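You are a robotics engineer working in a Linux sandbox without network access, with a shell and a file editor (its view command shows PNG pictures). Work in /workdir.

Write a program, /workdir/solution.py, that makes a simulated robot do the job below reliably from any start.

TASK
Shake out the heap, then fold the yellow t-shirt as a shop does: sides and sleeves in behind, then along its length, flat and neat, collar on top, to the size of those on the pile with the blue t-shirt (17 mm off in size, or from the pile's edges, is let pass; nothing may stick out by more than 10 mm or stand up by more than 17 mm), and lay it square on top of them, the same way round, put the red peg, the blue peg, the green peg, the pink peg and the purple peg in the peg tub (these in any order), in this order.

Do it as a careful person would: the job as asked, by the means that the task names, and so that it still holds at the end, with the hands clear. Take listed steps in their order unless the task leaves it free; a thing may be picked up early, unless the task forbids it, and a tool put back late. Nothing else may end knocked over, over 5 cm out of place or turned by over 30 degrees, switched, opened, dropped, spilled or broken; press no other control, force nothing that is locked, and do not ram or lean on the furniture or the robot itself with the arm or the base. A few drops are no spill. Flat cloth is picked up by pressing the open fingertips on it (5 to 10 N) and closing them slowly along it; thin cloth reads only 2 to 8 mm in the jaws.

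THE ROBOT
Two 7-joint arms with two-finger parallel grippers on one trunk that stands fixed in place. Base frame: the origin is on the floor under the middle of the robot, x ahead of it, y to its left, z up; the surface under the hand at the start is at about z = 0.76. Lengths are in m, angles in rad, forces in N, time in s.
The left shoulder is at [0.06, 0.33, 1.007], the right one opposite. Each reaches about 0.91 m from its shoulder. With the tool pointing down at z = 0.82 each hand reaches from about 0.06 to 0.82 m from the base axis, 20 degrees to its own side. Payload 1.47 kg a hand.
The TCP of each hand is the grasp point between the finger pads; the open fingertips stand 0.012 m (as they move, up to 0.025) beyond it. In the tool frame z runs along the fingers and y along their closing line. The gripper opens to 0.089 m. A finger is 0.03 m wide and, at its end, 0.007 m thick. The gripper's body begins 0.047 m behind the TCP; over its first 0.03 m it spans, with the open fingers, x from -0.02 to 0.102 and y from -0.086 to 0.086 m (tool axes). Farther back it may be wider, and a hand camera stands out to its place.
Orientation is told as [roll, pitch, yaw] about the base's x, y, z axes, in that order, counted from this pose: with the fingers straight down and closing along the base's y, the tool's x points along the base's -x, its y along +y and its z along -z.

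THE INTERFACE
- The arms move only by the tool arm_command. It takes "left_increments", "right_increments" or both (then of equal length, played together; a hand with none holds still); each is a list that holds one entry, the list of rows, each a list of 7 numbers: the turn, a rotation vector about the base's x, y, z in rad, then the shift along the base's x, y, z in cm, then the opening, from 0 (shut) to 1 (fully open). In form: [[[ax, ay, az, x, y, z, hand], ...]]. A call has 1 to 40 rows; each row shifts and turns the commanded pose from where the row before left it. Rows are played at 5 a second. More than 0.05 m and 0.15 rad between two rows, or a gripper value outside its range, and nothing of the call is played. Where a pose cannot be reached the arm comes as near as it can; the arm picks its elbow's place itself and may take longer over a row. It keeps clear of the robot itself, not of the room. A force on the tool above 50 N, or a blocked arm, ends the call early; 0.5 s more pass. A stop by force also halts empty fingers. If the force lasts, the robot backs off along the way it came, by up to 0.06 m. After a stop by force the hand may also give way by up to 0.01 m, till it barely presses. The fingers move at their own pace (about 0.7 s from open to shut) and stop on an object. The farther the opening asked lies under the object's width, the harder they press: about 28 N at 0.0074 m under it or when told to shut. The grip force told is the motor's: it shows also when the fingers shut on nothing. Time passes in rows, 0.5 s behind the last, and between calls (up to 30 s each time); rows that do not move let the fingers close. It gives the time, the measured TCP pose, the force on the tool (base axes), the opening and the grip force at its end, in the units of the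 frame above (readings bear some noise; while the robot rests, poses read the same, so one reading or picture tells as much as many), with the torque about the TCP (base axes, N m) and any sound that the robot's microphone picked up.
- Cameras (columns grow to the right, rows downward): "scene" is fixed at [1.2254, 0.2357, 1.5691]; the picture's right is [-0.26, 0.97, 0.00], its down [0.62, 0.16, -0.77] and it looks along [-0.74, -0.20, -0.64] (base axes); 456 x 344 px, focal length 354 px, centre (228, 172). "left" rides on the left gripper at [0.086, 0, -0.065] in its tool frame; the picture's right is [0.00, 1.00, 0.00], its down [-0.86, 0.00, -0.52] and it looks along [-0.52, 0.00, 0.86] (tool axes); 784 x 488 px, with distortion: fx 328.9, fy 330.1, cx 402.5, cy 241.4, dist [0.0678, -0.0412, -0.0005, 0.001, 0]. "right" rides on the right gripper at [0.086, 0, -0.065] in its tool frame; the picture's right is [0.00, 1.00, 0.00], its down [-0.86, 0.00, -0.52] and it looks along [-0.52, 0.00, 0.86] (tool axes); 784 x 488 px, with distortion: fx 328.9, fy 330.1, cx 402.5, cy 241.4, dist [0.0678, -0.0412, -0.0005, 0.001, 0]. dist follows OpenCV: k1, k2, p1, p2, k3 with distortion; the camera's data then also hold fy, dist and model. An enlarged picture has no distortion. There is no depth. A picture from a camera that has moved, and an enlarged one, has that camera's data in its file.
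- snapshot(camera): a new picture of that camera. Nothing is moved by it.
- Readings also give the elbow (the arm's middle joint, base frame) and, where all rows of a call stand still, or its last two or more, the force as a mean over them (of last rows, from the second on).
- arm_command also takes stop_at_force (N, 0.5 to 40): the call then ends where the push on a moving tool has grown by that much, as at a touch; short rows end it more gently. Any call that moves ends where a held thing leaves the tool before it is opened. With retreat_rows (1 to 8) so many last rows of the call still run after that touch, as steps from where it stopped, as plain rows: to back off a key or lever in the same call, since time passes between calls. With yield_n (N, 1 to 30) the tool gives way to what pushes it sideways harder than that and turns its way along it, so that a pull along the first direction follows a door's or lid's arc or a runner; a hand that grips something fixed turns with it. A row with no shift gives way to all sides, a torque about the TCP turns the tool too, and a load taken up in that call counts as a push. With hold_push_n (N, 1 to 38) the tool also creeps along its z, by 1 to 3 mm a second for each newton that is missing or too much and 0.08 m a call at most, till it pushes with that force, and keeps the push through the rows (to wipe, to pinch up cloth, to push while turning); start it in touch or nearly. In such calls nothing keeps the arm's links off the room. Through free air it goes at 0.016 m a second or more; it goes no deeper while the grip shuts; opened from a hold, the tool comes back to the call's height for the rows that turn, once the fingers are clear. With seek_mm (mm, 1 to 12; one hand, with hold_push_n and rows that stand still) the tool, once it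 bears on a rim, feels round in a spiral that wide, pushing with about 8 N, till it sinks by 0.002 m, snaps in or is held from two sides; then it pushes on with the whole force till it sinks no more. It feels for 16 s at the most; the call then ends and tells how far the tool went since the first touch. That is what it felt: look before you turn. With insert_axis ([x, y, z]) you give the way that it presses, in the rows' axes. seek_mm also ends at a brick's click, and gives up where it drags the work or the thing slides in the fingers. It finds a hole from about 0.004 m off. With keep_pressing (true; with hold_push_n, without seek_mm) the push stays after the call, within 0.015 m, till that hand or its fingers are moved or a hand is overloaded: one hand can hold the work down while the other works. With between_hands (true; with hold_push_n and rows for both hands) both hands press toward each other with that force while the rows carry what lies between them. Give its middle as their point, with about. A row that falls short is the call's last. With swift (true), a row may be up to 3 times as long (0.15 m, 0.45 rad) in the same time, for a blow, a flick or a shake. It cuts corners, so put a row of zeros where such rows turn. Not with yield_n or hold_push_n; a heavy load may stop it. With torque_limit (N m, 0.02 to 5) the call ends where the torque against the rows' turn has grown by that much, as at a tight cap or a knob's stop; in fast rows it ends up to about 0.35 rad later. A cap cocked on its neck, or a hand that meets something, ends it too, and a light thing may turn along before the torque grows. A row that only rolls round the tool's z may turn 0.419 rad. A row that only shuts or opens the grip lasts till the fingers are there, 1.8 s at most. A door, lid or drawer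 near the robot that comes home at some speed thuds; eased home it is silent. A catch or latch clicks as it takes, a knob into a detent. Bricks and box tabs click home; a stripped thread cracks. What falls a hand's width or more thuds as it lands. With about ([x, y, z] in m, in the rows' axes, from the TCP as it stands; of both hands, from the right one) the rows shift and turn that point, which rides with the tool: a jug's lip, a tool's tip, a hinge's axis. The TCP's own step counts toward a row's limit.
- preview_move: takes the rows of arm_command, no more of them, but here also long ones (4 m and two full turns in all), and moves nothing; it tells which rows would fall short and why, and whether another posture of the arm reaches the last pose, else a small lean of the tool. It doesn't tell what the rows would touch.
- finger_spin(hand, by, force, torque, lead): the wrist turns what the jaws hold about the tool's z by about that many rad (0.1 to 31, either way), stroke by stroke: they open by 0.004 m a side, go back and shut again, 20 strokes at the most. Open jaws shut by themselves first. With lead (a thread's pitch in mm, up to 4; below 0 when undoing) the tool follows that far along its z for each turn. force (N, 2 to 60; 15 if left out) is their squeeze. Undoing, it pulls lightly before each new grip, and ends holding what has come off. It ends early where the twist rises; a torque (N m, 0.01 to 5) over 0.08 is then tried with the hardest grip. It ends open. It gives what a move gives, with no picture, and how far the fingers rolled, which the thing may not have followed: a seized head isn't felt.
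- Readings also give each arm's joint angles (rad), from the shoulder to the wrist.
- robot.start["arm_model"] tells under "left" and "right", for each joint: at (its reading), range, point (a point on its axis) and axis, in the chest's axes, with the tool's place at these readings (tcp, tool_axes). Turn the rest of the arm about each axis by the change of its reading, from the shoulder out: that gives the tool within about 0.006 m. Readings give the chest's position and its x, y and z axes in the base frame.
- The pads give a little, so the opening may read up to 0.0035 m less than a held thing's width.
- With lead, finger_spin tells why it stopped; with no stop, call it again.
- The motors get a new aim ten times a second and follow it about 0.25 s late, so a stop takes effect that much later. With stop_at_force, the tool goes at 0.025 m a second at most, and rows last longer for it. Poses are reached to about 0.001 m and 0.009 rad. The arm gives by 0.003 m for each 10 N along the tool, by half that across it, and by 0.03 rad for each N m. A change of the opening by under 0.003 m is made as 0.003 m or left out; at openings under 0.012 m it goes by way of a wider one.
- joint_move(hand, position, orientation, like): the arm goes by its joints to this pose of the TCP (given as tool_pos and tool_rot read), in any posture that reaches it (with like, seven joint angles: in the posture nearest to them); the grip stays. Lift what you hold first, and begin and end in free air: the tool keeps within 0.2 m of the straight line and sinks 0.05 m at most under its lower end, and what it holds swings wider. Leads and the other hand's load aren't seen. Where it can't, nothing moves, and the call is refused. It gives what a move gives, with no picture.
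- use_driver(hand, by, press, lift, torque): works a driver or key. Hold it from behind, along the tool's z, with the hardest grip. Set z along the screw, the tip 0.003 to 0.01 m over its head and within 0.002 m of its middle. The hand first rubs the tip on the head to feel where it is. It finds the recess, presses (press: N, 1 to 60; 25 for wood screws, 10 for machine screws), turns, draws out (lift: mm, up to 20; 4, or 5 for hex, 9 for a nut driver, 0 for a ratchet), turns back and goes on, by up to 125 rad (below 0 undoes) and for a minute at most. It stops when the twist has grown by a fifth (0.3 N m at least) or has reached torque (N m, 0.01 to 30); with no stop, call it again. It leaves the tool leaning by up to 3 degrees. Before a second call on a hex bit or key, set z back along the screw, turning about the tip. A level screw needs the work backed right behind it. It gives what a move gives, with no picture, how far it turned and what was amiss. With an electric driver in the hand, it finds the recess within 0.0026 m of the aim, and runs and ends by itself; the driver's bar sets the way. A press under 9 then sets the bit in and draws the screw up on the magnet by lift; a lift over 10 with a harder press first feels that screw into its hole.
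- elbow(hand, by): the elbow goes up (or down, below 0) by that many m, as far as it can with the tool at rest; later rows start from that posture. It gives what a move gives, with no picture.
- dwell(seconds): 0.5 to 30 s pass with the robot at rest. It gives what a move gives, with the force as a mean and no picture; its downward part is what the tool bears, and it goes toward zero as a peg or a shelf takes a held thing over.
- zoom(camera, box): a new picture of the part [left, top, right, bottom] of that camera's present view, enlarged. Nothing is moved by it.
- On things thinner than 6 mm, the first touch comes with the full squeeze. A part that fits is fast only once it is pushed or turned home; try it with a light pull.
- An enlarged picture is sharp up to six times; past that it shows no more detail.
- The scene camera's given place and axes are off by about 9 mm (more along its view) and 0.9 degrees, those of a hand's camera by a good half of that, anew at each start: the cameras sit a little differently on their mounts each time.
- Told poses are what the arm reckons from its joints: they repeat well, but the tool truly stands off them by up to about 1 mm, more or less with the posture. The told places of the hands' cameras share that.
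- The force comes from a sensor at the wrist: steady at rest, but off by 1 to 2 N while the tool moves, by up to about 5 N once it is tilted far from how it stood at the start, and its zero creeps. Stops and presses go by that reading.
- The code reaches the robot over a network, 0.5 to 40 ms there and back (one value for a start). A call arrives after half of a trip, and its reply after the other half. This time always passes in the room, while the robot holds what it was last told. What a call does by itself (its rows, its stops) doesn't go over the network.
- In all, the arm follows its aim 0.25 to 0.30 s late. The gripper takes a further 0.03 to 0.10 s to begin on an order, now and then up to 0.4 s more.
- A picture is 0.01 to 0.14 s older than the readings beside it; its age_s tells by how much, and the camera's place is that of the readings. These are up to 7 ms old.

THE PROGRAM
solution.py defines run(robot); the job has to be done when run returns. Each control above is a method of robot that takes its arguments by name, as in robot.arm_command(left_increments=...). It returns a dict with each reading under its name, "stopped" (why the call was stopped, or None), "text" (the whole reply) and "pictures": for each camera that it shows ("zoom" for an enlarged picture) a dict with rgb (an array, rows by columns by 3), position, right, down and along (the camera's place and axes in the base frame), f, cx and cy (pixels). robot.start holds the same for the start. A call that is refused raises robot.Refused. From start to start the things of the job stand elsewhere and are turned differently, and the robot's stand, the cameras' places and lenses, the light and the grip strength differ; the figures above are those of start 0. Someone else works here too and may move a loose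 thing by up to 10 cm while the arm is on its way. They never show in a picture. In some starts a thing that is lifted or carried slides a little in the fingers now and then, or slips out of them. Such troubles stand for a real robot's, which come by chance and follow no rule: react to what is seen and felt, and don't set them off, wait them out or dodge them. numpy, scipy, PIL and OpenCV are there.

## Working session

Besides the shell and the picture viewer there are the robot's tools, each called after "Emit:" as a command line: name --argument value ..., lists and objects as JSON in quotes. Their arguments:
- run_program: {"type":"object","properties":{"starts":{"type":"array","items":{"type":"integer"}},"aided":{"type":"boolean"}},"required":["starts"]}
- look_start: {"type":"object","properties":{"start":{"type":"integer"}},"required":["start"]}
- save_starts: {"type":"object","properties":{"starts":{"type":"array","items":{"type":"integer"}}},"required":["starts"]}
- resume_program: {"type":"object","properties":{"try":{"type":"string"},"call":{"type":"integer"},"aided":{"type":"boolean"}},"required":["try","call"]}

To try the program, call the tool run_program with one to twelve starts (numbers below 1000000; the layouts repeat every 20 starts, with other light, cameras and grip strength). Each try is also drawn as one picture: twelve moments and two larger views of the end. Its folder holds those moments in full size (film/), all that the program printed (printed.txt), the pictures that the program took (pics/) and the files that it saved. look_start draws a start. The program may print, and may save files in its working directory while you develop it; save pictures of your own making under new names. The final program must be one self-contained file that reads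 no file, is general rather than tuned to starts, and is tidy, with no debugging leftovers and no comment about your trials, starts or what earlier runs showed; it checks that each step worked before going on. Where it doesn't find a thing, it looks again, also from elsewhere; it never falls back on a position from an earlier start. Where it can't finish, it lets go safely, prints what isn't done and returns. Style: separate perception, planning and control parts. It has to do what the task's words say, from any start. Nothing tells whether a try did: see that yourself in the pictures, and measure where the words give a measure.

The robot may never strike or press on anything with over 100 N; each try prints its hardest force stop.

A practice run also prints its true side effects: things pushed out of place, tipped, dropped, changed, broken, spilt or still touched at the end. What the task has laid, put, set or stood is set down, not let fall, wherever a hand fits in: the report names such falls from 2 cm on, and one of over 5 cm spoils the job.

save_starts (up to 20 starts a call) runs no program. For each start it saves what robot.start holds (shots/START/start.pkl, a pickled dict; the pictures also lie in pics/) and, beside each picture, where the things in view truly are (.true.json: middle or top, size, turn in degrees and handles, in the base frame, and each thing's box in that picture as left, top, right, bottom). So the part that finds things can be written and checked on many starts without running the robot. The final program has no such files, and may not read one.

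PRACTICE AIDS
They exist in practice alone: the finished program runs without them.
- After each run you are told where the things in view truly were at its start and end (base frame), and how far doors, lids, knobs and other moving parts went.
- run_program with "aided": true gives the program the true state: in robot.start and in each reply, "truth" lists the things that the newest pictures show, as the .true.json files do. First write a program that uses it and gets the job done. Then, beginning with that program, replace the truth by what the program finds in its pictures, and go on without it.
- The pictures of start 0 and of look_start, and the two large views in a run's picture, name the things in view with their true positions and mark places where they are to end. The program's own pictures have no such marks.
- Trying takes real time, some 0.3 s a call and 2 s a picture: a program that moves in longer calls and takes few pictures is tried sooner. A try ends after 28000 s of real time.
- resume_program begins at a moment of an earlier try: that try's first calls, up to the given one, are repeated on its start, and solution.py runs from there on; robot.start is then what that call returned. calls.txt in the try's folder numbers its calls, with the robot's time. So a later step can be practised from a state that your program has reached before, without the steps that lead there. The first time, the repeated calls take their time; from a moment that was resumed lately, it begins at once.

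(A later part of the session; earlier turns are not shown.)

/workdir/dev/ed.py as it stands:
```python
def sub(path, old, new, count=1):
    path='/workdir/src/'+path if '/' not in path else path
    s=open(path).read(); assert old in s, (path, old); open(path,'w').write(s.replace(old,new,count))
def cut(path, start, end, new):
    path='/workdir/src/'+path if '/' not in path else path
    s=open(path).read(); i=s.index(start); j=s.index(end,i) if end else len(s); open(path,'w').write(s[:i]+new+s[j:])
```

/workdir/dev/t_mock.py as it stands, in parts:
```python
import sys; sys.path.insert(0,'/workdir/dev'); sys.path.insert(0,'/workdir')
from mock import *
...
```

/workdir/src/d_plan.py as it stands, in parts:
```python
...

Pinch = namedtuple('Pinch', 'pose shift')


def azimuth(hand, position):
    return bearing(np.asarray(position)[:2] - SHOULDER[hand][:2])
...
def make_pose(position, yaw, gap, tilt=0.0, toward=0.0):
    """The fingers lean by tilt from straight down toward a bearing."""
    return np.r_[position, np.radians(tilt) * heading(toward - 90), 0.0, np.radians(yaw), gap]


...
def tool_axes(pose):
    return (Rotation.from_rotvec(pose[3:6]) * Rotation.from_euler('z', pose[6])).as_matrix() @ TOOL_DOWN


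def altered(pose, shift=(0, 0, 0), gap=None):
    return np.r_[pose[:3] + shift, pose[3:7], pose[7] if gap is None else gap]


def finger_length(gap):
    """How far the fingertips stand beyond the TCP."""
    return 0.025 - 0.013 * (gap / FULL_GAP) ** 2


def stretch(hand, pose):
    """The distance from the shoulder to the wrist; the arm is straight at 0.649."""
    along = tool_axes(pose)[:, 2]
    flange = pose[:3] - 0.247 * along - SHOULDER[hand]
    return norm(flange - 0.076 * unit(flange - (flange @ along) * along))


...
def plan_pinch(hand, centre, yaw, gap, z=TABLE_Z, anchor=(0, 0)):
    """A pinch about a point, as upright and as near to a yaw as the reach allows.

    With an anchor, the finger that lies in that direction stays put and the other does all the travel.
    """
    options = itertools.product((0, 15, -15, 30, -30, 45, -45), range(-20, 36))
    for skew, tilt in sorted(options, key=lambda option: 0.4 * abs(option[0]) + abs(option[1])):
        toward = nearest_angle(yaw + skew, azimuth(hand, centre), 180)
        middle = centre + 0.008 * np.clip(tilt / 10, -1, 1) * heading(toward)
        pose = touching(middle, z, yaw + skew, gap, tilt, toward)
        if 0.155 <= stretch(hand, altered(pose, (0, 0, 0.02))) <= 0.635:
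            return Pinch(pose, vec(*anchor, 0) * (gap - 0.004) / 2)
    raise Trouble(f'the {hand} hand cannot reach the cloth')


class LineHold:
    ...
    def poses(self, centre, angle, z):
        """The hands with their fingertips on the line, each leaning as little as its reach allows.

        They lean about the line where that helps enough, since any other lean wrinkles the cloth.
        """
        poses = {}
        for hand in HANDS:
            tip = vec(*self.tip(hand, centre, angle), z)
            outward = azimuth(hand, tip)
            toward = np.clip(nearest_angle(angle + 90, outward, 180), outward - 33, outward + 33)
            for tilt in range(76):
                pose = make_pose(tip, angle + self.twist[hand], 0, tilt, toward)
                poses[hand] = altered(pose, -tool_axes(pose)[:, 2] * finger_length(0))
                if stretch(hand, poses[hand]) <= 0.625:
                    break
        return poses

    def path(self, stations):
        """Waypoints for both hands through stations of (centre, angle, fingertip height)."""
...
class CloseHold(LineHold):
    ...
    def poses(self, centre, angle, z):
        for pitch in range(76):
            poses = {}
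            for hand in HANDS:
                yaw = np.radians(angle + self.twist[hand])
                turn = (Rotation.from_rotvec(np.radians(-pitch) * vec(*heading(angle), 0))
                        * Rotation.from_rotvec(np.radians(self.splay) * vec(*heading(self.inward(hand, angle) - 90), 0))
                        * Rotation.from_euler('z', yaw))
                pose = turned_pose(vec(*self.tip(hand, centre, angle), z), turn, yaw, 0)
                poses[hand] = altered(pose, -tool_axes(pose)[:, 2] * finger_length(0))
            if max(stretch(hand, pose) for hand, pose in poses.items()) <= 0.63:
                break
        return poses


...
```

```bash
cd /workdir; grep -v "   T " runs/022_start14/notes.txt | cut -c1-250
```

```text
#1 [1s r1]    . arm l [ 434  158 1147] g88.8 F[0.4, -0.2, -0.2] q[ 0.7 -0.2 -0.2  1.7 -0.   1.6 -2.7] r [ 362 -151 1191] g88.8 F[0.1, 0.1, 0.0] q[ 1.  -0.4 -0.3  1.7 -0.1  1.8 -2.5]
#1 [1s r1] == fold far
#2 [8s r8]    . arm l [ 394  190 1213] g88.8 F[-0.3, 0.3, 0.2] q[ 0.2 -0.6  0.2  2.  -0.   1.4  0.4] r [ 300 -221 1159] g88.8 F[0.0, 0.9, -0.8] q[ 0.2 -1.1  0.2  2.4  0.1  1.3  0.3]
#3 [12s r15]    . arm l [360 360 842] g0.0 F[-0.2, -0.4, -0.3] q[-0.3 -0.4  0.3  2.8  0.1  0.7  1.4] r [360   0 842] g0.0 F[-0.1, 0.2, 0.0] q[ 0.5  0.1  0.3  2.3 -0.1  0.7 -0.7]
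#3 [12s r15] TAKE x [0.3596 0.3604] [3.603e-01 3.000e-04] span 0.3601 gaps 0.0 0.0
#4 [15s r32]    . arm l [ 448  462 1165] g0.0 F[0.0, 0.4, -0.2] q[-0.3 -0.2 -0.   1.7 -0.   1.7  0.3] r [ 156  239 1165] g0.0 F[0.3, 0.2, 0.0] q[ 1.   0.4  0.6  1.  -0.2  1.7  0.9]
#5 [16s r34]    . arm l [ 430  486 1150] g0.0 F[0.1, -0.1, -0.1] q[-0.2 -0.2 -0.2  1.8 -0.   1.6  0.3] r [ 139  262 1149] g0.0 F[0.0, 0.1, 0.2] q[ 1.   0.5  0.6  1.  -0.2  1.6  0.9]
#6 [21s r40]    . arm l [646 200 793] g0.0 F[0.0, 0.5, 0.2] q[ 0.2  0.6 -0.   1.7  0.   0.8  0.9] r [353 -22 793] g0.0 F[0.0, 0.4, 0.5] q[ 0.4  0.2  0.4  2.4 -0.1  0.6  0.3]
#7 [23s r43]    . arm l [652 189 852] g29.7 F[-0.1, 0.3, -0.7] q[ 0.2  0.6 -0.   1.6  0.   1.   0.9] r [361 -31 853] g29.7 F[0.1, 0.2, 0.2] q[ 0.4  0.   0.4  2.4 -0.   0.7  0.1]
#7 [23s r43] == stack
#8 [26s r47]    . arm l [ 395  190 1213] g88.8 F[-0.4, 0.6, -0.3] q[ 0.3 -0.6  0.1  2.  -0.1  1.4  0.4] r [ 299 -221 1160] g88.8 F[-0.1, 1.0, -0.4] q[ 0.3 -1.1  0.2  2.4 -0.   1.3  0.4]
#8 [26s r47] PILE [ 0.3375 -0.227 ] -0.0 0.229 0.189 0.802
#8 [26s r47]    close 14.149 [0.263, 0.529]
#9 [31s r54]    . arm l [422 193 844] g1.2 F[-0.1, 0.6, -0.6] q[-0.  -0.2  0.4  2.7  0.5  0.5  2.2] r [485 108 843] g0.0 F[-0.1, 0.4, 0.4] q[ 0.3  0.7  0.6  1.6 -0.1  0.9  1.7]
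#9 [31s r54] TAKE x [0.4258 0.188 ] [0.4815 0.113 ] span 0.0934 gaps 0.0012 0.0
#10 [37s r64]    . arm l [ 478 -167 1091] g0.0 F[0.1, 0.4, -0.5] q[ 0.4  0.6  0.6  1.1 -0.2  1.4  2.5] r [ 477 -288 1091] g0.0 F[0.1, 0.7, 0.1] q[-0.3 -0.2  0.2  1.9  0.3  1.4  1.5]
#11 [41s r70]    . arm l [ 237 -165  842] g0.0 F[0.6, 0.6, 0.0] q[ 0.6  0.3  0.6  2.2 -0.2  0.5  2.9] r [ 237 -288  842] g0.0 F[0.0, 0.4, -0.2] q[-0.2 -1.1  0.3  3.2  0.5  1.1  1.2]
#12 [42s r72]    . arm l [ 229 -166  843] g21.9 F[0.1, 0.4, -0.2] q[ 0.6  0.3  0.6  2.2 -0.2  0.5  2.9] r [ 236 -288  842] g21.9 F[-0.1, 0.6, -0.1] q[-0.3 -1.1  0.3  3.2  0.6  1.2  1.2]
#12 [42s r72]    ! right hand out of reach, approached as far as the arm can: row 2 (row 2: the arm would meet the robot's body; short by 0.004 m and 0.0 rad)
#13 [47s r78]    . arm l [ 395  190 1212] g88.8 F[-0.2, 0.5, -0.4] q[ 0.5 -0.6  0.   2.  -0.2  1.4  0.5] r [ 300 -221 1159] g88.8 F[0.2, 1.1, -0.4] q[ 0.1 -1.1  0.3  2.4  0.1  1.3  0.3]
#14 [51s r82]    . arm l [ 394  190 1212] g88.8 F[-0.6, 0.4, -0.3] q[ 0.5 -0.6  0.   2.  -0.2  1.4  0.5] r [ 336 -162  876] g50.1 F[0.1, 0.1, 0.0] q[ 0.6 -0.4 -0.   2.7 -0.   0.8 -1. ]
#15 [54s r87]    . arm l [ 395  190 1212] g88.8 F[-0.7, 0.6, -0.3] q[ 0.5 -0.6  0.   2.  -0.2  1.4  0.5] r [ 336 -162  824] g50.1 F[0.0, 0.3, 0.8] q[ 0.6 -0.2 -0.   2.8 -0.   0.6 -1. ]
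#15 [54s r87]    STOP stopped in row 14 (right hand): the force on the tool changed by as much as was asked; the commanded pose now lies on the row's line, as far along as the tool got
#15 [54s r87] PAT -0.065 [ 0.336  -0.1615  0.8031]
#16 [55s r90]    . arm l [ 395  190 1212] g88.8 F[-0.7, 0.4, -0.4] q[ 0.5 -0.6  0.   2.  -0.2  1.4  0.5] r [ 336 -162  877] g50.1 F[0.0, 0.4, 0.1] q[ 0.6 -0.4 -0.   2.7 -0.   0.8 -1. ]
#17 [57s r91]    . arm l [ 394  190 1212] g88.8 F[-0.6, 0.0, -0.1] q[ 0.5 -0.6  0.   2.  -0.2  1.4  0.5] r [ 337 -292  877] g50.1 F[-0.7, 0.5, 0.3] q[ 0.4 -0.6 -0.2  2.8 -0.2  0.9 -1.3]
#18 [61s r97]    . arm l [ 395  190 1212] g88.8 F[-0.4, 0.4, -0.3] q[ 0.5 -0.6  0.   2.  -0.2  1.4  0.5] r [ 338 -292  824] g50.1 F[-0.5, -0.1, 1.2] q[ 0.4 -0.4 -0.3  2.9 -0.2  0.7 -1.3]
#18 [61s r97]    STOP stopped in row 14 (right hand): the force on the tool changed by as much as was asked; the commanded pose now lies on the row's line, as far along as the tool got
#18 [61s r97] PAT 0.065 [ 0.338  -0.2919  0.8031]
#19 [62s r99]    . arm l [ 395  190 1212] g88.8 F[-0.6, 0.7, -0.3] q[ 0.5 -0.6  0.   2.  -0.2  1.4  0.5] r [ 336 -292  877] g50.1 F[0.1, 0.2, 0.2] q[ 0.4 -0.6 -0.2  2.8 -0.2  0.9 -1.3]
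#19 [62s r99] == views
#20 [66s r103]    . arm l [ 395  190 1212] g88.8 F[-0.5, 0.6, -0.2] q[ 0.5 -0.6  0.   2.  -0.2  1.4  0.5] r [ 299 -220 1160] g88.8 F[0.1, 1.2, -0.6] q[-0.  -1.2  0.3  2.4  0.2  1.3  0.2]
#21 [68s r105]    . arm l [ 394  191 1213] g88.8 F[-0.5, 0.7, -0.2] q[ 0.5 -0.6  0.   2.  -0.2  1.4  0.5] r [ 238 -278 1020] g88.8 F[-0.1, 1.2, -0.2] q[ 0.1 -1.8  0.2  3.   0.2  1.4  0.1]
#23 [69s r108]    . arm l [ 394  191 1213] g88.8 F[-0.6, 0.3, -0.1] q[ 0.5 -0.6  0.   2.  -0.2  1.4  0.5] r [ 237 -177 1019] g88.8 F[0.2, 1.0, -0.4] q[ 0.2 -1.6  0.6  2.8  0.4  1.3  0.3]
#25 [70s r111]    . arm l [ 394  191 1213] g88.8 F[-0.5, 0.4, -0.3] q[ 0.5 -0.6  0.   2.  -0.2  1.4  0.5] r [ 277 -227 1020] g88.8 F[0.1, 1.2, -0.4] q[ 0.1 -1.5  0.4  2.9  0.3  1.2  0.2]
#26 [70s r113] == side fw
#27 [72s r115]    . arm l [ 394  190 1213] g88.8 F[-0.3, 0.5, -0.2] q[ 0.5 -0.6  0.   2.  -0.2  1.4  0.5] r [ 300 -221 1160] g88.8 F[0.2, 0.9, -0.6] q[-0.1 -1.2  0.3  2.4  0.2  1.3  0.1]
#28 [74s r117]    . elb l [ 394  190 1212] g88.8 F[-0.4, 0.5, -0.4] q[ 0.5 -0.6  0.   2.  -0.2  1.4  0.5] r [ 300 -220 1160] g88.8 F[0.1, 0.9, -0.4] q[ 0.4 -1.1  0.1  2.4 -0.1  1.3  0.5]
#28 [74s r117]    ! right hand out of reach, approached as far as the arm can: row 1
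#29 [78s r127]    . arm l [420 360 843] g2.1 F[-0.6, 0.2, -0.4] q[-0.  -0.2 -0.1  2.6 -0.   0.7  1.5] r [419  20 842] g0.0 F[0.1, 0.4, 0.3] q[ 0.7  0.3  0.1  2.1 -0.   0.8 -0.8]
#29 [78s r127] TAKE x [0.4201 0.3599] [0.4194 0.0201] span 0.3398 gaps 0.0021 0.0
#30 [81s r145]    . arm l [ 360  368 1234] g2.1 F[-0.1, 0.1, -0.9] q[-0.  -0.4 -0.1  1.7 -0.   1.9  1.5] r [ 361   12 1234] g0.0 F[0.0, 0.6, -0.3] q[ 0.7  0.1  0.2  1.1 -0.   1.9 -0.7]
#31 [81s r146] forward 1
#32 [83s r156]    . arm l [ 200  354 1170] g2.1 F[-0.4, -0.1, -0.9] q[-0.  -1.  -0.1  2.2 -0.   2.   1.5] r [ 199   -1 1170] g0.0 F[0.2, 0.3, 0.3] q[ 0.8 -0.4  0.2  1.8  0.1  1.7 -0.5]
#33 [87s r184]    . arm l [580 354 794] g2.1 F[-0.4, -0.1, 0.5] q[ 0.   0.4 -0.1  2.   0.   0.7  1.5] r [580  -1 793] g0.0 F[-0.1, 0.0, 0.1] q[ 0.6  0.7  0.   1.6 -0.   0.9 -1. ]
#34 [90s r196]    . arm l [593 354 855] g30.0 F[0.0, 0.3, 0.2] q[ 0.   0.3 -0.1  1.9  0.   0.9  1.5] r [592   0 854] g29.7 F[0.1, 0.1, 0.4] q[ 0.5  0.6  0.   1.5 -0.   1.  -1. ]
#34 [90s r196] == corner
#35 [94s r200]    . arm l [ 394  190 1211] g88.8 F[-0.4, 0.8, -0.6] q[ 0.3 -0.6  0.1  2.  -0.1  1.4  0.4] r [ 300 -219 1159] g88.5 F[0.1, 0.9, -0.4] q[ 0.4 -1.1  0.1  2.4 -0.2  1.3  0.5]
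#36 [99s r206]    . arm l [257 332 844] g0.0 F[-0.1, -0.3, -0.2] q[-0.3 -0.8  0.4  3.   0.2  1.   2.2] r [560   9 842] g0.0 F[0.2, 0.1, 0.1] q[ 0.7  0.6 -0.1  1.6  0.1  1.  -1.8]
#36 [99s r206] TAKE x [0.2543 0.3353] [0.5597 0.0089] span 0.447 gaps 0.0 0.0
#37 [104s r213]    . arm l [ 385  552 1305] g0.0 F[-0.1, 1.0, -0.5] q[-0.3  0.  -0.3  0.9  0.   2.1  0.5] r [ 177  149 1304] g0.0 F[0.1, 0.6, 0.1] q[1.1 0.1 0.2 0.9 0.2 1.8 0.2]
#38 [106s r215]    . arm l [ 297  597 1220] g0.0 F[-0.5, 0.4, -0.2] q[-0.3 -0.3 -0.4  1.6 -0.1  1.8  0.4] r [  90  201 1220] g0.0 F[0.1, 0.1, 0.4] q[1.3 0.3 0.2 1.  0.  1.8 0.5]
#39 [111s r221]    . arm l [677 395 794] g0.0 F[-0.2, 0.3, -0.2] q[-0.1  0.7 -0.1  1.5  0.   0.9  0.9] r [468   0 793] g0.0 F[0.1, -0.1, 0.2] q[ 0.8  0.4 -0.1  2.   0.1  0.7 -0.5]
#40 [113s r223]    . arm l [688 389 854] g30.0 F[-0.2, 0.2, -0.2] q[-0.   0.7 -0.1  1.4  0.   1.   1. ] r [479  -6 854] g29.7 F[-0.1, 0.0, 0.2] q[ 0.8  0.3 -0.1  2.   0.1  0.9 -0.5]
```

```bash
cd /workdir; python3 - <<'E'
import sys; sys.path.insert(0,'/workdir/dev')
from ed import *
sub('d_plan.py','''            for tilt in range(76):
                pose = make_pose(tip, angle + self.twist[hand], 0, tilt, toward)
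                poses[hand] = altered(pose, -tool_axes(pose)[:, 2] * finger_length(0))
                if stretch(hand, poses[hand]) <= 0.625:
''','''            for tilt in LEANS:
                pose = make_pose(tip, angle + self.twist[hand], 0, tilt, toward)
                poses[hand] = altered(pose, -tool_axes(pose)[:, 2] * finger_length(0))
                if LEAST_STRETCH <= stretch(hand, poses[hand]) <= 0.625:
''')
sub('d_plan.py',"for pitch in range(76):","for pitch in LEANS:")
sub('d_plan.py',"            if max(stretch(hand, pose) for hand, pose in poses.items()) <= 0.63:","            if all(LEAST_STRETCH <= stretch(hand, pose) <= 0.63 for hand, pose in poses.items()):")
sub('d_plan.py',"if 0.155 <= stretch(hand, altered(pose, (0, 0, 0.02))) <= 0.635:","if LEAST_STRETCH <= stretch(hand, altered(pose, (0, 0, 0.02))) <= 0.635:")
sub('d_plan.py',"Pinch = namedtuple('Pinch', 'pose shift')\n","Pinch = namedtuple('Pinch', 'pose shift')\nLEANS = sorted(range(-20, 76), key=abs)\nLEAST_STRETCH = 0.155\n")
E
bash dev/build.sh; (N=0.0 python3 dev/t_mock.py > /tmp/m1.txt 2>&1 &  N=-0.01 E=0.2 DX=0.02 python3 dev/t_mock.py > /tmp/m2.txt 2>&1; wait); grep -v "^==" /tmp/m1.txt /tmp/m2.txt; timeout 500 python3 dev/mock.py 0 runs/014_start100/pics/017_right.png 2>&1 | tail -12 | cut -c1-200
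```

```text
1737 solution.py
/tmp/m1.txt:(np.float64(0.23110556234719043), np.float64(0.1924801679400321), 0.0014846769816959787) [ 0.57067848 -0.22656241]
/tmp/m1.txt:1 [0.60011958 0.08037208] [0.55317801 0.14266565]
/tmp/m1.txt:   close 14.149004508934649 [0.362, 0.604]
/tmp/m1.txt:-1 [0.46772028 0.25607189] [0.51466185 0.19377832]
/tmp/m1.txt:   close 14.149004508934649 [0.315, 0.604]
/tmp/m2.txt:(np.float64(0.23110556234719043), np.float64(0.1924801679400321), 0.0014846769816959787) [ 0.57067848 -0.22656241]
/tmp/m2.txt:1 [0.50011958 0.08037208] [0.45317801 0.14266565]
/tmp/m2.txt:   close 14.149004508934649 [0.265, 0.524]
/tmp/m2.txt:-1 [0.36772028 0.25607189] [0.41466185 0.19377832]
/tmp/m2.txt:   close 14.149004508934649 [0.216, 0.53]
#506 [961s r44] TROUBLE the red peg is not in the hand
#511 [971s r44] PEGS ['red', 'blue', 'green', 'pink', 'purple'] set() Box(centre=array([ 0.69099994, -0.3695    ]), angle=0.0, length=0.13599996948242188, width=0.13499996948242188)
#513 [975s r45] peg red Box(centre=array([ 0.63988812, -0.22537431]), angle=93.01278734207153, length=0.07473866271972657, width=0.018973737716674804) Box(centre=array([ 0.64387592, -0.21388968]), ang
#515 [979s r45] touch [ 0.6439 -0.2139  0.757 ]
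#516 [979s r45] gap 0.003
#517 [981s r45] TROUBLE the red peg is not in the hand
#522 [991s r45] PEGS ['red', 'blue', 'green', 'pink', 'purple'] set() Box(centre=array([ 0.706 , -0.3665]), angle=180.0, length=0.136, width=0.135)
#524 [995s r46] peg red Box(centre=array([ 0.64459393, -0.22478453]), angle=93.01278734207153, length=0.07395027923583984, width=0.01876350212097168) Box(centre=array([ 0.64438812, -0.21387431]), angl
#526 [998s r46] touch [ 0.6444 -0.2139  0.757 ]
#527 [999s r46] gap 0.003
#528 [1000s r46] TROUBLE the red peg is not in the hand
```

Emit:
run_program --starts '[159,160,161,162,163,164,165,166,167,168,169,174]' --aided true

```text
start 159: the program ran to its end; ended at 424 s after 209 calls; force stops 0; side effects: none; picture: runs/023_start159/film.png
truly, at the start (base frame, m): yellow t-shirt middle [0.507, 0.421, 0.792], its own corners (two of the hem, then the upper outer ends) [[0.586, 0.425, 0.761], [0.514, 0.417, 0.761], [0.458, 0.519, 0.761], [0.562, 0.344, 0.761]], the middle of its top edge [0.423, 0.444, 0.765], 20% lying open; red peg middle [0.628, -0.219, 0.774], turned 93.0 degrees; peg tub top [0.687, -0.375, 0.764], turned -75.0 degrees; blue peg middle [0.653, -0.111, 0.774], turned 86.0 degrees; green peg middle [0.678, -0.219, 0.774], turned 92.0 degrees; pink peg middle [0.703, -0.111, 0.774], turned 88.0 degrees; purple peg middle [0.728, -0.219, 0.774], turned 94.0 degrees; lid middle [0.65, -0.505, 0.997], turned 90.0 degrees; lid middle [0.68, -0.635, 0.985], turned 90.0 degrees; orange flask middle [0.65, -0.505, 0.884], turned 90.0 degrees; drinking bottle middle [0.68, -0.635, 0.876], turned 90.0 degrees; folded blue t-shirt middle [0.444, -0.228, 0.791], turned -90.0 degrees
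truly, at the end (base frame, m): yellow t-shirt middle [0.418, -0.229, 0.815], its own corners (two of the hem, then the upper outer ends) [[0.485, -0.189, 0.812], [0.513, -0.255, 0.809], [0.445, -0.197, 0.819], [0.475, -0.264, 0.819]], the middle of its top edge [0.539, -0.24, 0.803], 29% lying open; red peg middle [0.656, -0.381, 0.77], turned 102.0 degrees; peg tub top [0.688, -0.375, 0.764], turned -75.0 degrees; blue peg middle [0.716, -0.365, 0.77], turned 105.0 degrees; green peg middle [0.69, -0.374, 0.77], turned 104.0 degrees; pink peg middle [0.67, -0.378, 0.772], turned 103.0 degrees; purple peg middle [0.7, -0.371, 0.782], turned 104.0 degrees; folded blue t-shirt middle [0.444, -0.228, 0.791], turned -90.0 degrees; folded white t-shirt middle [0.455, -0.225, 0.77], turned -92.0 degrees; lid middle [0.65, -0.505, 0.997], turned 90.0 degrees

start 160: the program ran to its end; ended at 643 s after 307 calls; force stops 0; side effects: none; picture: runs/023_start160/film.png
truly, at the start (base frame, m): yellow t-shirt middle [0.507, 0.421, 0.792], its own corners (two of the hem, then the upper outer ends) [[0.586, 0.425, 0.761], [0.514, 0.417, 0.761], [0.457, 0.519, 0.761], [0.562, 0.344, 0.761]], the middle of its top edge [0.422, 0.444, 0.765], 20% lying open; red peg middle [0.628, -0.219, 0.774], turned 93.0 degrees; peg tub top [0.677, -0.352, 0.764], turned -91.0 degrees; blue peg middle [0.653, -0.111, 0.774], turned 86.0 degrees; green peg middle [0.678, -0.219, 0.774], turned 92.0 degrees; pink peg middle [0.703, -0.111, 0.774], turned 88.0 degrees; purple peg middle [0.728, -0.219, 0.774], turned 94.0 degrees; lid middle [0.65, -0.505, 0.997], turned 90.0 degrees; lid middle [0.68, -0.635, 0.985], turned 90.0 degrees; orange flask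 middle [0.65, -0.505, 0.884], turned 90.0 degrees; drinking bottle middle [0.68, -0.635, 0.876], turned 90.0 degrees
truly, at the end (base frame, m): yellow t-shirt middle [0.429, -0.224, 0.814], its own corners (two of the hem, then the upper outer ends) [[0.513, -0.129, 0.794], [0.503, -0.278, 0.812], [0.482, -0.227, 0.806], [0.459, -0.221, 0.816]], the middle of its top edge [0.544, -0.22, 0.803], 29% lying open; red peg middle [0.643, -0.35, 0.77], turned 86.0 degrees; peg tub top [0.678, -0.352, 0.764], turned -91.0 degrees; blue peg middle [0.705, -0.355, 0.77], turned 89.0 degrees; green peg middle [0.677, -0.351, 0.77], turned 89.0 degrees; pink peg middle [0.657, -0.351, 0.772], turned 88.0 degrees; purple peg middle [0.69, -0.352, 0.78], turned 88.0 degrees; folded blue t-shirt middle [0.455, -0.226, 0.791], turned -89.0 degrees; folded white t-shirt middle [0.465, -0.222, 0.77], turned -91.0 degrees; lid middle [0.65, -0.505, 0.997], turned 90.0 degrees

start 161: the program ran to its end; ended at 429 s after 210 calls; force stops 0; side effects: none; picture: runs/023_start161/film.png
truly, at the start (base frame, m): yellow t-shirt middle [0.513, 0.439, 0.792], its own corners (two of the hem, then the upper outer ends) [[0.434, 0.435, 0.761], [0.506, 0.443, 0.761], [0.562, 0.341, 0.761], [0.458, 0.516, 0.761]], the middle of its top edge [0.597, 0.416, 0.765], 20% lying open; red peg middle [0.628, -0.219, 0.774], turned 93.0 degrees; peg tub top [0.687, -0.384, 0.764], turned -86.0 degrees; blue peg middle [0.653, -0.111, 0.774], turned 86.0 degrees; green peg middle [0.678, -0.219, 0.774], turned 92.0 degrees; pink peg middle [0.703, -0.111, 0.774], turned 88.0 degrees; purple peg middle [0.728, -0.219, 0.774], turned 94.0 degrees; folded blue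 t-shirt middle [0.444, -0.214, 0.791], turned -91.0 degrees; folded white t-shirt middle [0.454, -0.213, 0.77], turned -94.0 degrees; lid middle [0.65, -0.505, 0.997], turned 90.0 degrees; little wooden board middle [0.678, -0.165, 0.764], turned 0.0 degrees; orange flask middle [0.65, -0.505, 0.884], turned 90.0 degrees; peg tub middle [0.687, -0.384, 0.785], turned -86.0 degrees
truly, at the end (base frame, m): yellow t-shirt middle [0.422, -0.214, 0.814], its own corners (two of the hem, then the upper outer ends) [[0.489, -0.134, 0.809], [0.489, -0.27, 0.811], [0.494, -0.204, 0.81], [0.461, -0.24, 0.807]], the middle of its top edge [0.544, -0.204, 0.803], 30% lying open; red peg middle [0.653, -0.385, 0.77], turned 92.0 degrees; peg tub top [0.687, -0.384, 0.764], turned -86.0 degrees; blue peg middle [0.715, -0.381, 0.77], turned 94.0 degrees; green peg middle [0.688, -0.383, 0.77], turned 93.0 degrees; pink peg middle [0.667, -0.383, 0.772], turned 94.0 degrees; purple peg middle [0.698, -0.381, 0.782], turned 94.0 degrees; folded blue t-shirt middle [0.444, -0.214, 0.791], turned -91.0 degrees; folded white t-shirt middle [0.454, -0.213, 0.77], turned -94.0 degrees; lid middle [0.65, -0.505, 0.997], turned 90.0 degrees

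start 162: the program ran to its end; ended at 617 s after 288 calls; force stops 0; side effects: none; picture: runs/023_start162/film.png
truly, at the start (base frame, m): yellow t-shirt middle [0.507, 0.421, 0.792], its own corners (two of the hem, then the upper outer ends) [[0.586, 0.425, 0.761], [0.514, 0.417, 0.761], [0.457, 0.519, 0.761], [0.562, 0.344, 0.761]], the middle of its top edge [0.422, 0.444, 0.765], 20% lying open; red peg middle [0.628, -0.219, 0.774], turned 93.0 degrees; peg tub top [0.711, -0.371, 0.764], turned -87.0 degrees; blue peg middle [0.653, -0.111, 0.774], turned 86.0 degrees; green peg middle [0.678, -0.219, 0.774], turned 92.0 degrees; pink peg middle [0.703, -0.111, 0.774], turned 88.0 degrees; purple peg middle [0.728, -0.219, 0.774], turned 94.0 degrees; folded blue t-shirt middle [0.455, -0.226, 0.791], turned -89.0 degrees; folded white t-shirt middle [0.465, -0.222, 0.77], turned -91.0 degrees; lid middle [0.65, -0.505, 0.997], turned 90.0 degrees; orange flask middle [0.65, -0.505, 0.884], turned 90.0 degrees; little wooden board middle [0.678, -0.165, 0.764], turned 0.0 degrees
truly, at the end (base frame, m): yellow t-shirt middle [0.439, -0.22, 0.813], its own corners (two of the hem, then the upper outer ends) [[0.518, -0.144, 0.803], [0.517, -0.297, 0.808], [0.493, -0.206, 0.817], [0.481, -0.186, 0.818]], the middle of its top edge [0.558, -0.214, 0.803], 31% lying open; red peg middle [0.676, -0.371, 0.77], turned 92.0 degrees; peg tub top [0.711, -0.371, 0.764], turned -87.0 degrees; blue peg middle [0.74, -0.365, 0.77], turned 95.0 degrees; green peg middle [0.711, -0.371, 0.77], turned 93.0 degrees; pink peg middle [0.692, -0.371, 0.772], turned 94.0 degrees; purple peg middle [0.724, -0.368, 0.779], turned 93.0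 degrees; folded blue t-shirt middle [0.452, -0.226, 0.791], turned -89.0 degrees; folded white t-shirt middle [0.462, -0.222, 0.77], turned -91.0 degrees; lid middle [0.65, -0.505, 0.997], turned 90.0 degrees

start 163: the program ran to its end; ended at 314 s after 173 calls; force stops 0; side effects: none; picture: runs/023_start163/film.png
truly, at the start (base frame, m): yellow t-shirt middle [0.513, 0.439, 0.792], its own corners (two of the hem, then the upper outer ends) [[0.434, 0.435, 0.761], [0.506, 0.443, 0.761], [0.562, 0.341, 0.761], [0.458, 0.516, 0.761]], the middle of its top edge [0.597, 0.416, 0.765], 20% lying open; red peg middle [0.642, -0.213, 0.774], turned 97.0 degrees; peg tub top [0.699, -0.355, 0.764], turned -89.0 degrees; blue peg middle [0.66, -0.104, 0.774], turned 90.0 degrees; green peg middle [0.692, -0.21, 0.774], turned 96.0 degrees; pink peg middle [0.71, -0.101, 0.774], turned 92.0 degrees; purple peg middle [0.742, -0.207, 0.774], turned 98.0 degrees; folded blue t-shirt middle [0.455, -0.226, 0.791], turned -89.0 degrees; folded white t-shirt middle [0.465, -0.222, 0.77], turned -91.0 degrees; lid middle [0.65, -0.505, 0.997], turned 90.0 degrees; little wooden board middle [0.688, -0.156, 0.764], turned 4.0 degrees; orange flask middle [0.65, -0.505, 0.884], turned 90.0 degrees; peg tub middle [0.699, -0.355, 0.785], turned -89.0 degrees
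truly, at the end (base frame, m): yellow t-shirt middle [0.438, -0.237, 0.812], its own corners (two of the hem, then the upper outer ends) [[0.526, -0.201, 0.807], [0.511, -0.302, 0.807], [0.51, -0.217, 0.811], [0.488, -0.27, 0.808]], the middle of its top edge [0.556, -0.23, 0.803], 29% lying open; red peg middle [0.666, -0.354, 0.77], turned 91.0 degrees; peg tub top [0.699, -0.355, 0.764], turned -89.0 degrees; blue peg middle [0.729, -0.353, 0.77], turned 90.0 degrees; green peg middle [0.701, -0.353, 0.77], turned 90.0 degrees; pink peg middle [0.683, -0.352, 0.772], turned 90.0 degrees; purple peg middle [0.714, -0.353, 0.78], turned 89.0 degrees; folded blue t-shirt middle [0.446, -0.226, 0.791], turned -89.0 degrees; folded white t-shirt middle [0.457, -0.223, 0.77], turned -92.0 degrees; lid middle [0.65, -0.505, 0.997], turned 90.0 degrees

start 164: the program ran to its end; ended at 717 s after 319 calls; force stops 0; side effects: none; picture: runs/023_start164/film.png
truly, at the start (base frame, m): yellow t-shirt middle [0.513, 0.439, 0.792], its own corners (two of the hem, then the upper outer ends) [[0.434, 0.435, 0.761], [0.506, 0.443, 0.761], [0.562, 0.341, 0.761], [0.458, 0.516, 0.761]], the middle of its top edge [0.597, 0.416, 0.765], 20% lying open; red peg middle [0.628, -0.219, 0.774], turned 93.0 degrees; peg tub top [0.694, -0.366, 0.764], turned -90.0 degrees; blue peg middle [0.653, -0.111, 0.774], turned 86.0 degrees; green peg middle [0.678, -0.219, 0.774], turned 92.0 degrees; pink peg middle [0.703, -0.111, 0.774], turned 88.0 degrees; purple peg middle [0.728, -0.219, 0.774], turned 94.0 degrees; folded blue t-shirt middle [0.442, -0.203, 0.791], turned -87.0 degrees; folded white t-shirt middle [0.453, -0.197, 0.77], turned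 -90.0 degrees; lid middle [0.65, -0.505, 0.997], turned 90.0 degrees; little wooden board middle [0.678, -0.165, 0.764], turned 0.0 degrees; orange flask middle [0.65, -0.505, 0.884], turned 90.0 degrees; peg tub middle [0.694, -0.366, 0.785], turned -90.0 degrees
truly, at the end (base frame, m): yellow t-shirt middle [0.424, -0.208, 0.814], its own corners (two of the hem, then the upper outer ends) [[0.515, -0.169, 0.812], [0.494, -0.267, 0.811], [0.472, -0.167, 0.816], [0.465, -0.216, 0.807]], the middle of its top edge [0.54, -0.2, 0.803], 28% lying open; red peg middle [0.659, -0.364, 0.77], turned 89.0 degrees; peg tub top [0.694, -0.366, 0.764], turned -90.0 degrees; blue peg middle [0.723, -0.367, 0.77], turned 88.0 degrees; green peg middle [0.694, -0.365, 0.77], turned 90.0 degrees; pink peg middle [0.674, -0.366, 0.772], turned 91.0 degrees; purple peg middle [0.706, -0.366, 0.782], turned 90.0 degrees; folded blue t-shirt middle [0.442, -0.202, 0.791], turned -87.0 degrees; folded white t-shirt middle [0.453, -0.197, 0.77], turned -90.0 degrees; lid middle [0.65, -0.505, 0.997], turned 90.0 degrees

start 165: the program ran to its end; ended at 810 s after 353 calls; force stops 0; side effects: none; picture: runs/023_start165/film.png
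truly, at the start (base frame, m): yellow t-shirt middle [0.507, 0.421, 0.792], its own corners (two of the hem, then the upper outer ends) [[0.586, 0.425, 0.761], [0.514, 0.417, 0.761], [0.457, 0.519, 0.761], [0.562, 0.344, 0.761]], the middle of its top edge [0.422, 0.444, 0.765], 20% lying open; red peg middle [0.628, -0.219, 0.774], turned 93.0 degrees; peg tub top [0.685, -0.366, 0.764], turned -77.0 degrees; blue peg middle [0.653, -0.111, 0.774], turned 86.0 degrees; green peg middle [0.678, -0.219, 0.774], turned 92.0 degrees; pink peg middle [0.703, -0.111, 0.774], turned 88.0 degrees; purple peg middle [0.728, -0.219, 0.774], turned 94.0 degrees; folded blue t-shirt middle [0.443, -0.221, 0.791], turned -88.0 degrees; folded white t-shirt middle [0.453, -0.217, 0.77], turned -91.0 degrees; lid middle [0.65, -0.505, 0.997], turned 90.0 degrees; little wooden board middle [0.678, -0.165, 0.764], turned 0.0 degrees; orange flask middle [0.65, -0.505, 0.884], turned 90.0 degrees; peg tub middle [0.685, -0.366, 0.785], turned -77.0 degrees
truly, at the end (base frame, m): yellow t-shirt middle [0.431, -0.22, 0.814], its own corners (two of the hem, then the upper outer ends) [[0.506, -0.159, 0.806], [0.503, -0.287, 0.81], [0.498, -0.197, 0.804], [0.484, -0.252, 0.82]], the middle of its top edge [0.549, -0.206, 0.803], 31% lying open; red peg middle [0.654, -0.372, 0.77], turned 103.0 degrees; peg tub top [0.685, -0.366, 0.764], turned -77.0 degrees; blue peg middle [0.714, -0.356, 0.77], turned 102.0 degrees; green peg middle [0.688, -0.367, 0.77], turned 103.0 degrees; pink peg middle [0.668, -0.371, 0.772], turned 105.0 degrees; purple peg middle [0.698, -0.362, 0.782], turned 103.0 degrees; folded blue t-shirt middle [0.443, -0.221, 0.791], turned -88.0 degrees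; folded white t-shirt middle [0.453, -0.217, 0.77], turned -91.0 degrees; lid middle [0.65, -0.505, 0.997], turned 90.0 degrees

start 166: the program ran to its end; ended at 413 s after 209 calls; force stops 0; side effects: none; picture: runs/023_start166/film.png
truly, at the start (base frame, m): yellow t-shirt middle [0.513, 0.439, 0.792], its own corners (two of the hem, then the upper outer ends) [[0.434, 0.435, 0.761], [0.506, 0.443, 0.761], [0.562, 0.341, 0.761], [0.458, 0.516, 0.761]], the middle of its top edge [0.597, 0.416, 0.765], 20% lying open; red peg middle [0.634, -0.213, 0.774], turned 89.0 degrees; peg tub top [0.683, -0.382, 0.764], turned -97.0 degrees; blue peg middle [0.668, -0.107, 0.774], turned 82.0 degrees; green peg middle [0.684, -0.217, 0.774], turned 88.0 degrees; pink peg middle [0.717, -0.111, 0.774], turned 84.0 degrees; purple peg middle [0.734, -0.22, 0.774], turned 90.0 degrees; lid middle [0.65, -0.505, 0.997], turned 90.0 degrees; lid middle [0.68, -0.635, 0.985], turned 90.0 degrees; orange flask middle [0.65, -0.505, 0.884], turned 90.0 degrees; drinking bottle middle [0.68, -0.635, 0.876], turned 90.0 degrees
truly, at the end (base frame, m): yellow t-shirt middle [0.431, -0.198, 0.814], its own corners (two of the hem, then the upper outer ends) [[0.511, -0.152, 0.805], [0.5, -0.264, 0.809], [0.505, -0.189, 0.814], [0.485, -0.218, 0.807]], the middle of its top edge [0.547, -0.208, 0.803], 30% lying open; red peg middle [0.654, -0.377, 0.77], turned 83.0 degrees; peg tub top [0.684, -0.382, 0.764], turned -97.0 degrees; blue peg middle [0.725, -0.384, 0.77], turned 82.0 degrees; green peg middle [0.689, -0.38, 0.77], turned 83.0 degrees; pink peg middle [0.669, -0.378, 0.772], turned 85.0 degrees; purple peg middle [0.709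, -0.383, 0.772], turned 82.0 degrees; folded blue t-shirt middle [0.449, -0.193, 0.791], turned -90.0 degrees; folded white t-shirt middle [0.46, -0.19, 0.77], turned -93.0 degrees; lid middle [0.65, -0.505, 0.997], turned 90.0 degrees

start 167: the program ran to its end; ended at 422 s after 213 calls; force stops 0; side effects: none; picture: runs/023_start167/film.png
truly, at the start (base frame, m): yellow t-shirt middle [0.507, 0.421, 0.792], its own corners (two of the hem, then the upper outer ends) [[0.586, 0.425, 0.761], [0.514, 0.417, 0.761], [0.457, 0.519, 0.761], [0.562, 0.344, 0.761]], the middle of its top edge [0.422, 0.444, 0.765], 20% lying open; red peg middle [0.644, -0.21, 0.774], turned 95.0 degrees; peg tub top [0.689, -0.352, 0.764], turned -88.0 degrees; blue peg middle [0.666, -0.102, 0.774], turned 88.0 degrees; green peg middle [0.694, -0.209, 0.774], turned 94.0 degrees; pink peg middle [0.716, -0.1, 0.774], turned 90.0 degrees; purple peg middle [0.744, -0.207, 0.774], turned 96.0 degrees; folded blue t-shirt middle [0.451, -0.219, 0.791], turned -90.0 degrees; folded white t-shirt middle [0.461, -0.216, 0.77], turned -92.0 degrees; lid middle [0.65, -0.505, 0.997], turned 90.0 degrees; little wooden board middle [0.693, -0.155, 0.764], turned 2.0 degrees; peg tub middle [0.689, -0.352, 0.785], turned -88.0 degrees; orange flask middle [0.65, -0.505, 0.884], turned 90.0 degrees
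truly, at the end (base frame, m): yellow t-shirt middle [0.434, -0.214, 0.813], its own corners (two of the hem, then the upper outer ends) [[0.506, -0.155, 0.803], [0.484, -0.271, 0.814], [0.5, -0.2, 0.812], [0.496, -0.226, 0.806]], the middle of its top edge [0.555, -0.219, 0.803], 31% lying open; red peg middle [0.656, -0.353, 0.77], turned 90.0 degrees; peg tub top [0.689, -0.352, 0.764], turned -88.0 degrees; blue peg middle [0.724, -0.35, 0.77], turned 91.0 degrees; green peg middle [0.691, -0.351, 0.77], turned 91.0 degrees; pink peg middle [0.672, -0.351, 0.772], turned 90.0 degrees; purple peg middle [0.707, -0.349, 0.777], turned 90.0 degrees; folded blue t-shirt middle [0.447, -0.219, 0.791], turned -90.0 degrees; folded white t-shirt middle [0.457, -0.216, 0.77], turned -92.0 degrees; lid middle [0.65, -0.505, 0.997], turned 90.0 degrees

start 168: the program ran to its end; ended at 427 s after 215 calls; force stops 0; side effects: none; picture: runs/023_start168/film.png
truly, at the start (base frame, m): yellow t-shirt middle [0.507, 0.421, 0.792], its own corners (two of the hem, then the upper outer ends) [[0.586, 0.425, 0.761], [0.514, 0.417, 0.761], [0.457, 0.519, 0.761], [0.562, 0.344, 0.761]], the middle of its top edge [0.422, 0.444, 0.765], 20% lying open; red peg middle [0.641, -0.219, 0.774], turned 92.0 degrees; peg tub top [0.714, -0.382, 0.764], turned -87.0 degrees; blue peg middle [0.668, -0.111, 0.774], turned 85.0 degrees; green peg middle [0.691, -0.22, 0.774], turned 91.0 degrees; pink peg middle [0.718, -0.112, 0.774], turned 87.0 degrees; purple peg middle [0.741, -0.221, 0.774], turned 93.0 degrees; folded blue t-shirt middle [0.455, -0.226, 0.791], turned -89.0 degrees; folded white t-shirt middle [0.465, -0.222, 0.77], turned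 -91.0 degrees; lid middle [0.65, -0.505, 0.997], turned 90.0 degrees; orange flask middle [0.65, -0.505, 0.884], turned 90.0 degrees; little wooden board middle [0.692, -0.166, 0.764], turned -1.0 degrees; peg tub middle [0.714, -0.382, 0.785], turned -87.0 degrees
truly, at the end (base frame, m): yellow t-shirt middle [0.438, -0.228, 0.816], its own corners (two of the hem, then the upper outer ends) [[0.517, -0.151, 0.811], [0.514, -0.27, 0.813], [0.501, -0.187, 0.807], [0.476, -0.262, 0.823]], the middle of its top edge [0.553, -0.216, 0.803], 28% lying open; red peg middle [0.681, -0.381, 0.77], turned 91.0 degrees; peg tub top [0.714, -0.382, 0.764], turned -87.0 degrees; blue peg middle [0.742, -0.379, 0.77], turned 93.0 degrees; green peg middle [0.716, -0.381, 0.77], turned 92.0 degrees; pink peg middle [0.695, -0.382, 0.772], turned 91.0 degrees; purple peg middle [0.725, -0.379, 0.782], turned 93.0 degrees; folded blue t-shirt middle [0.453, -0.226, 0.791], turned -89.0 degrees; folded white t-shirt middle [0.463, -0.222, 0.77], turned -91.0 degrees; lid middle [0.65, -0.505, 0.997], turned 90.0 degrees

start 169: the program ran to its end; ended at 334 s after 179 calls; force stops 0; side effects: none; picture: runs/023_start169/film.png
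truly, at the start (base frame, m): yellow t-shirt middle [0.513, 0.439, 0.792], its own corners (two of the hem, then the upper outer ends) [[0.434, 0.435, 0.761], [0.506, 0.443, 0.761], [0.562, 0.341, 0.761], [0.458, 0.516, 0.761]], the middle of its top edge [0.597, 0.416, 0.765], 20% lying open; red peg middle [0.628, -0.219, 0.774], turned 93.0 degrees; peg tub top [0.7, -0.364, 0.764], turned -91.0 degrees; blue peg middle [0.653, -0.111, 0.774], turned 86.0 degrees; green peg middle [0.678, -0.219, 0.774], turned 92.0 degrees; pink peg middle [0.703, -0.111, 0.774], turned 88.0 degrees; purple peg middle [0.728, -0.219, 0.774], turned 94.0 degrees; folded blue t-shirt middle [0.447, -0.218, 0.791], turned -94.0 degrees; folded white t-shirt middle [0.457, -0.219, 0.77], turned -96.0 degrees; lid middle [0.65, -0.505, 0.997], turned 90.0 degrees; little wooden board middle [0.678, -0.165, 0.764], turned 0.0 degrees; orange flask middle [0.65, -0.505, 0.884], turned 90.0 degrees; peg tub middle [0.7, -0.364, 0.785], turned -91.0 degrees
truly, at the end (base frame, m): yellow t-shirt middle [0.425, -0.217, 0.814], its own corners (two of the hem, then the upper outer ends) [[0.521, -0.17, 0.807], [0.49, -0.281, 0.814], [0.495, -0.196, 0.812], [0.451, -0.232, 0.807]], the middle of its top edge [0.54, -0.212, 0.803], 29% lying open; red peg middle [0.665, -0.362, 0.77], turned 88.0 degrees; peg tub top [0.7, -0.364, 0.764], turned -91.0 degrees; blue peg middle [0.728, -0.362, 0.77], turned 90.0 degrees; green peg middle [0.699, -0.362, 0.77], turned 90.0 degrees; pink peg middle [0.679, -0.365, 0.772], turned 90.0 degrees; purple peg middle [0.713, -0.364, 0.779], turned 89.0 degrees; folded blue t-shirt middle [0.447, -0.218, 0.791], turned -94.0 degrees; folded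 white t-shirt middle [0.457, -0.219, 0.77], turned -96.0 degrees; lid middle [0.65, -0.505, 0.997], turned 90.0 degrees

start 174: the program ran to its end; ended at 649 s after 300 calls; force stops 0; side effects: none; picture: runs/023_start174/film.png
truly, at the start (base frame, m): yellow t-shirt middle [0.407, 0.421, 0.792], its own corners (two of the hem, then the upper outer ends) [[0.486, 0.425, 0.761], [0.414, 0.417, 0.761], [0.358, 0.519, 0.761], [0.462, 0.344, 0.761]], the middle of its top edge [0.323, 0.444, 0.765], 20% lying open; red peg middle [0.528, -0.219, 0.774], turned 93.0 degrees; peg tub top [0.586, -0.382, 0.764], turned -87.0 degrees; blue peg middle [0.553, -0.111, 0.774], turned 86.0 degrees; green peg middle [0.578, -0.219, 0.774], turned 92.0 degrees; pink peg middle [0.603, -0.111, 0.774], turned 88.0 degrees; purple peg middle [0.628, -0.219, 0.774], turned 94.0 degrees; folded blue t-shirt middle [0.338, -0.227, 0.791], turned -88.0 degrees; folded white t-shirt middle [0.349, -0.222, 0.77], turned -90.0 degrees; lid middle [0.55, -0.505, 0.997], turned 90.0 degrees; little wooden board middle [0.578, -0.165, 0.764], turned 0.0 degrees
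truly, at the end (base frame, m): yellow t-shirt middle [0.313, -0.223, 0.814], its own corners (two of the hem, then the upper outer ends) [[0.395, -0.168, 0.81], [0.405, -0.265, 0.807], [0.344, -0.188, 0.814], [0.341, -0.253, 0.816]], the middle of its top edge [0.432, -0.215, 0.803], 28% lying open; red peg middle [0.555, -0.382, 0.77], turned 91.0 degrees; peg tub top [0.586, -0.382, 0.764], turned -87.0 degrees; blue peg middle [0.619, -0.378, 0.77], turned 93.0 degrees; green peg middle [0.587, -0.381, 0.77], turned 93.0 degrees; pink peg middle [0.569, -0.382, 0.772], turned 92.0 degrees; purple peg middle [0.602, -0.38, 0.778], turned 92.0 degrees; folded blue t-shirt middle [0.338, -0.227, 0.791], turned -88.0 degrees; folded white t-shirt middle [0.349, -0.222, 0.77], turned -90.0 degrees; lid middle [0.55, -0.505, 0.997], turned 90.0 degrees
```

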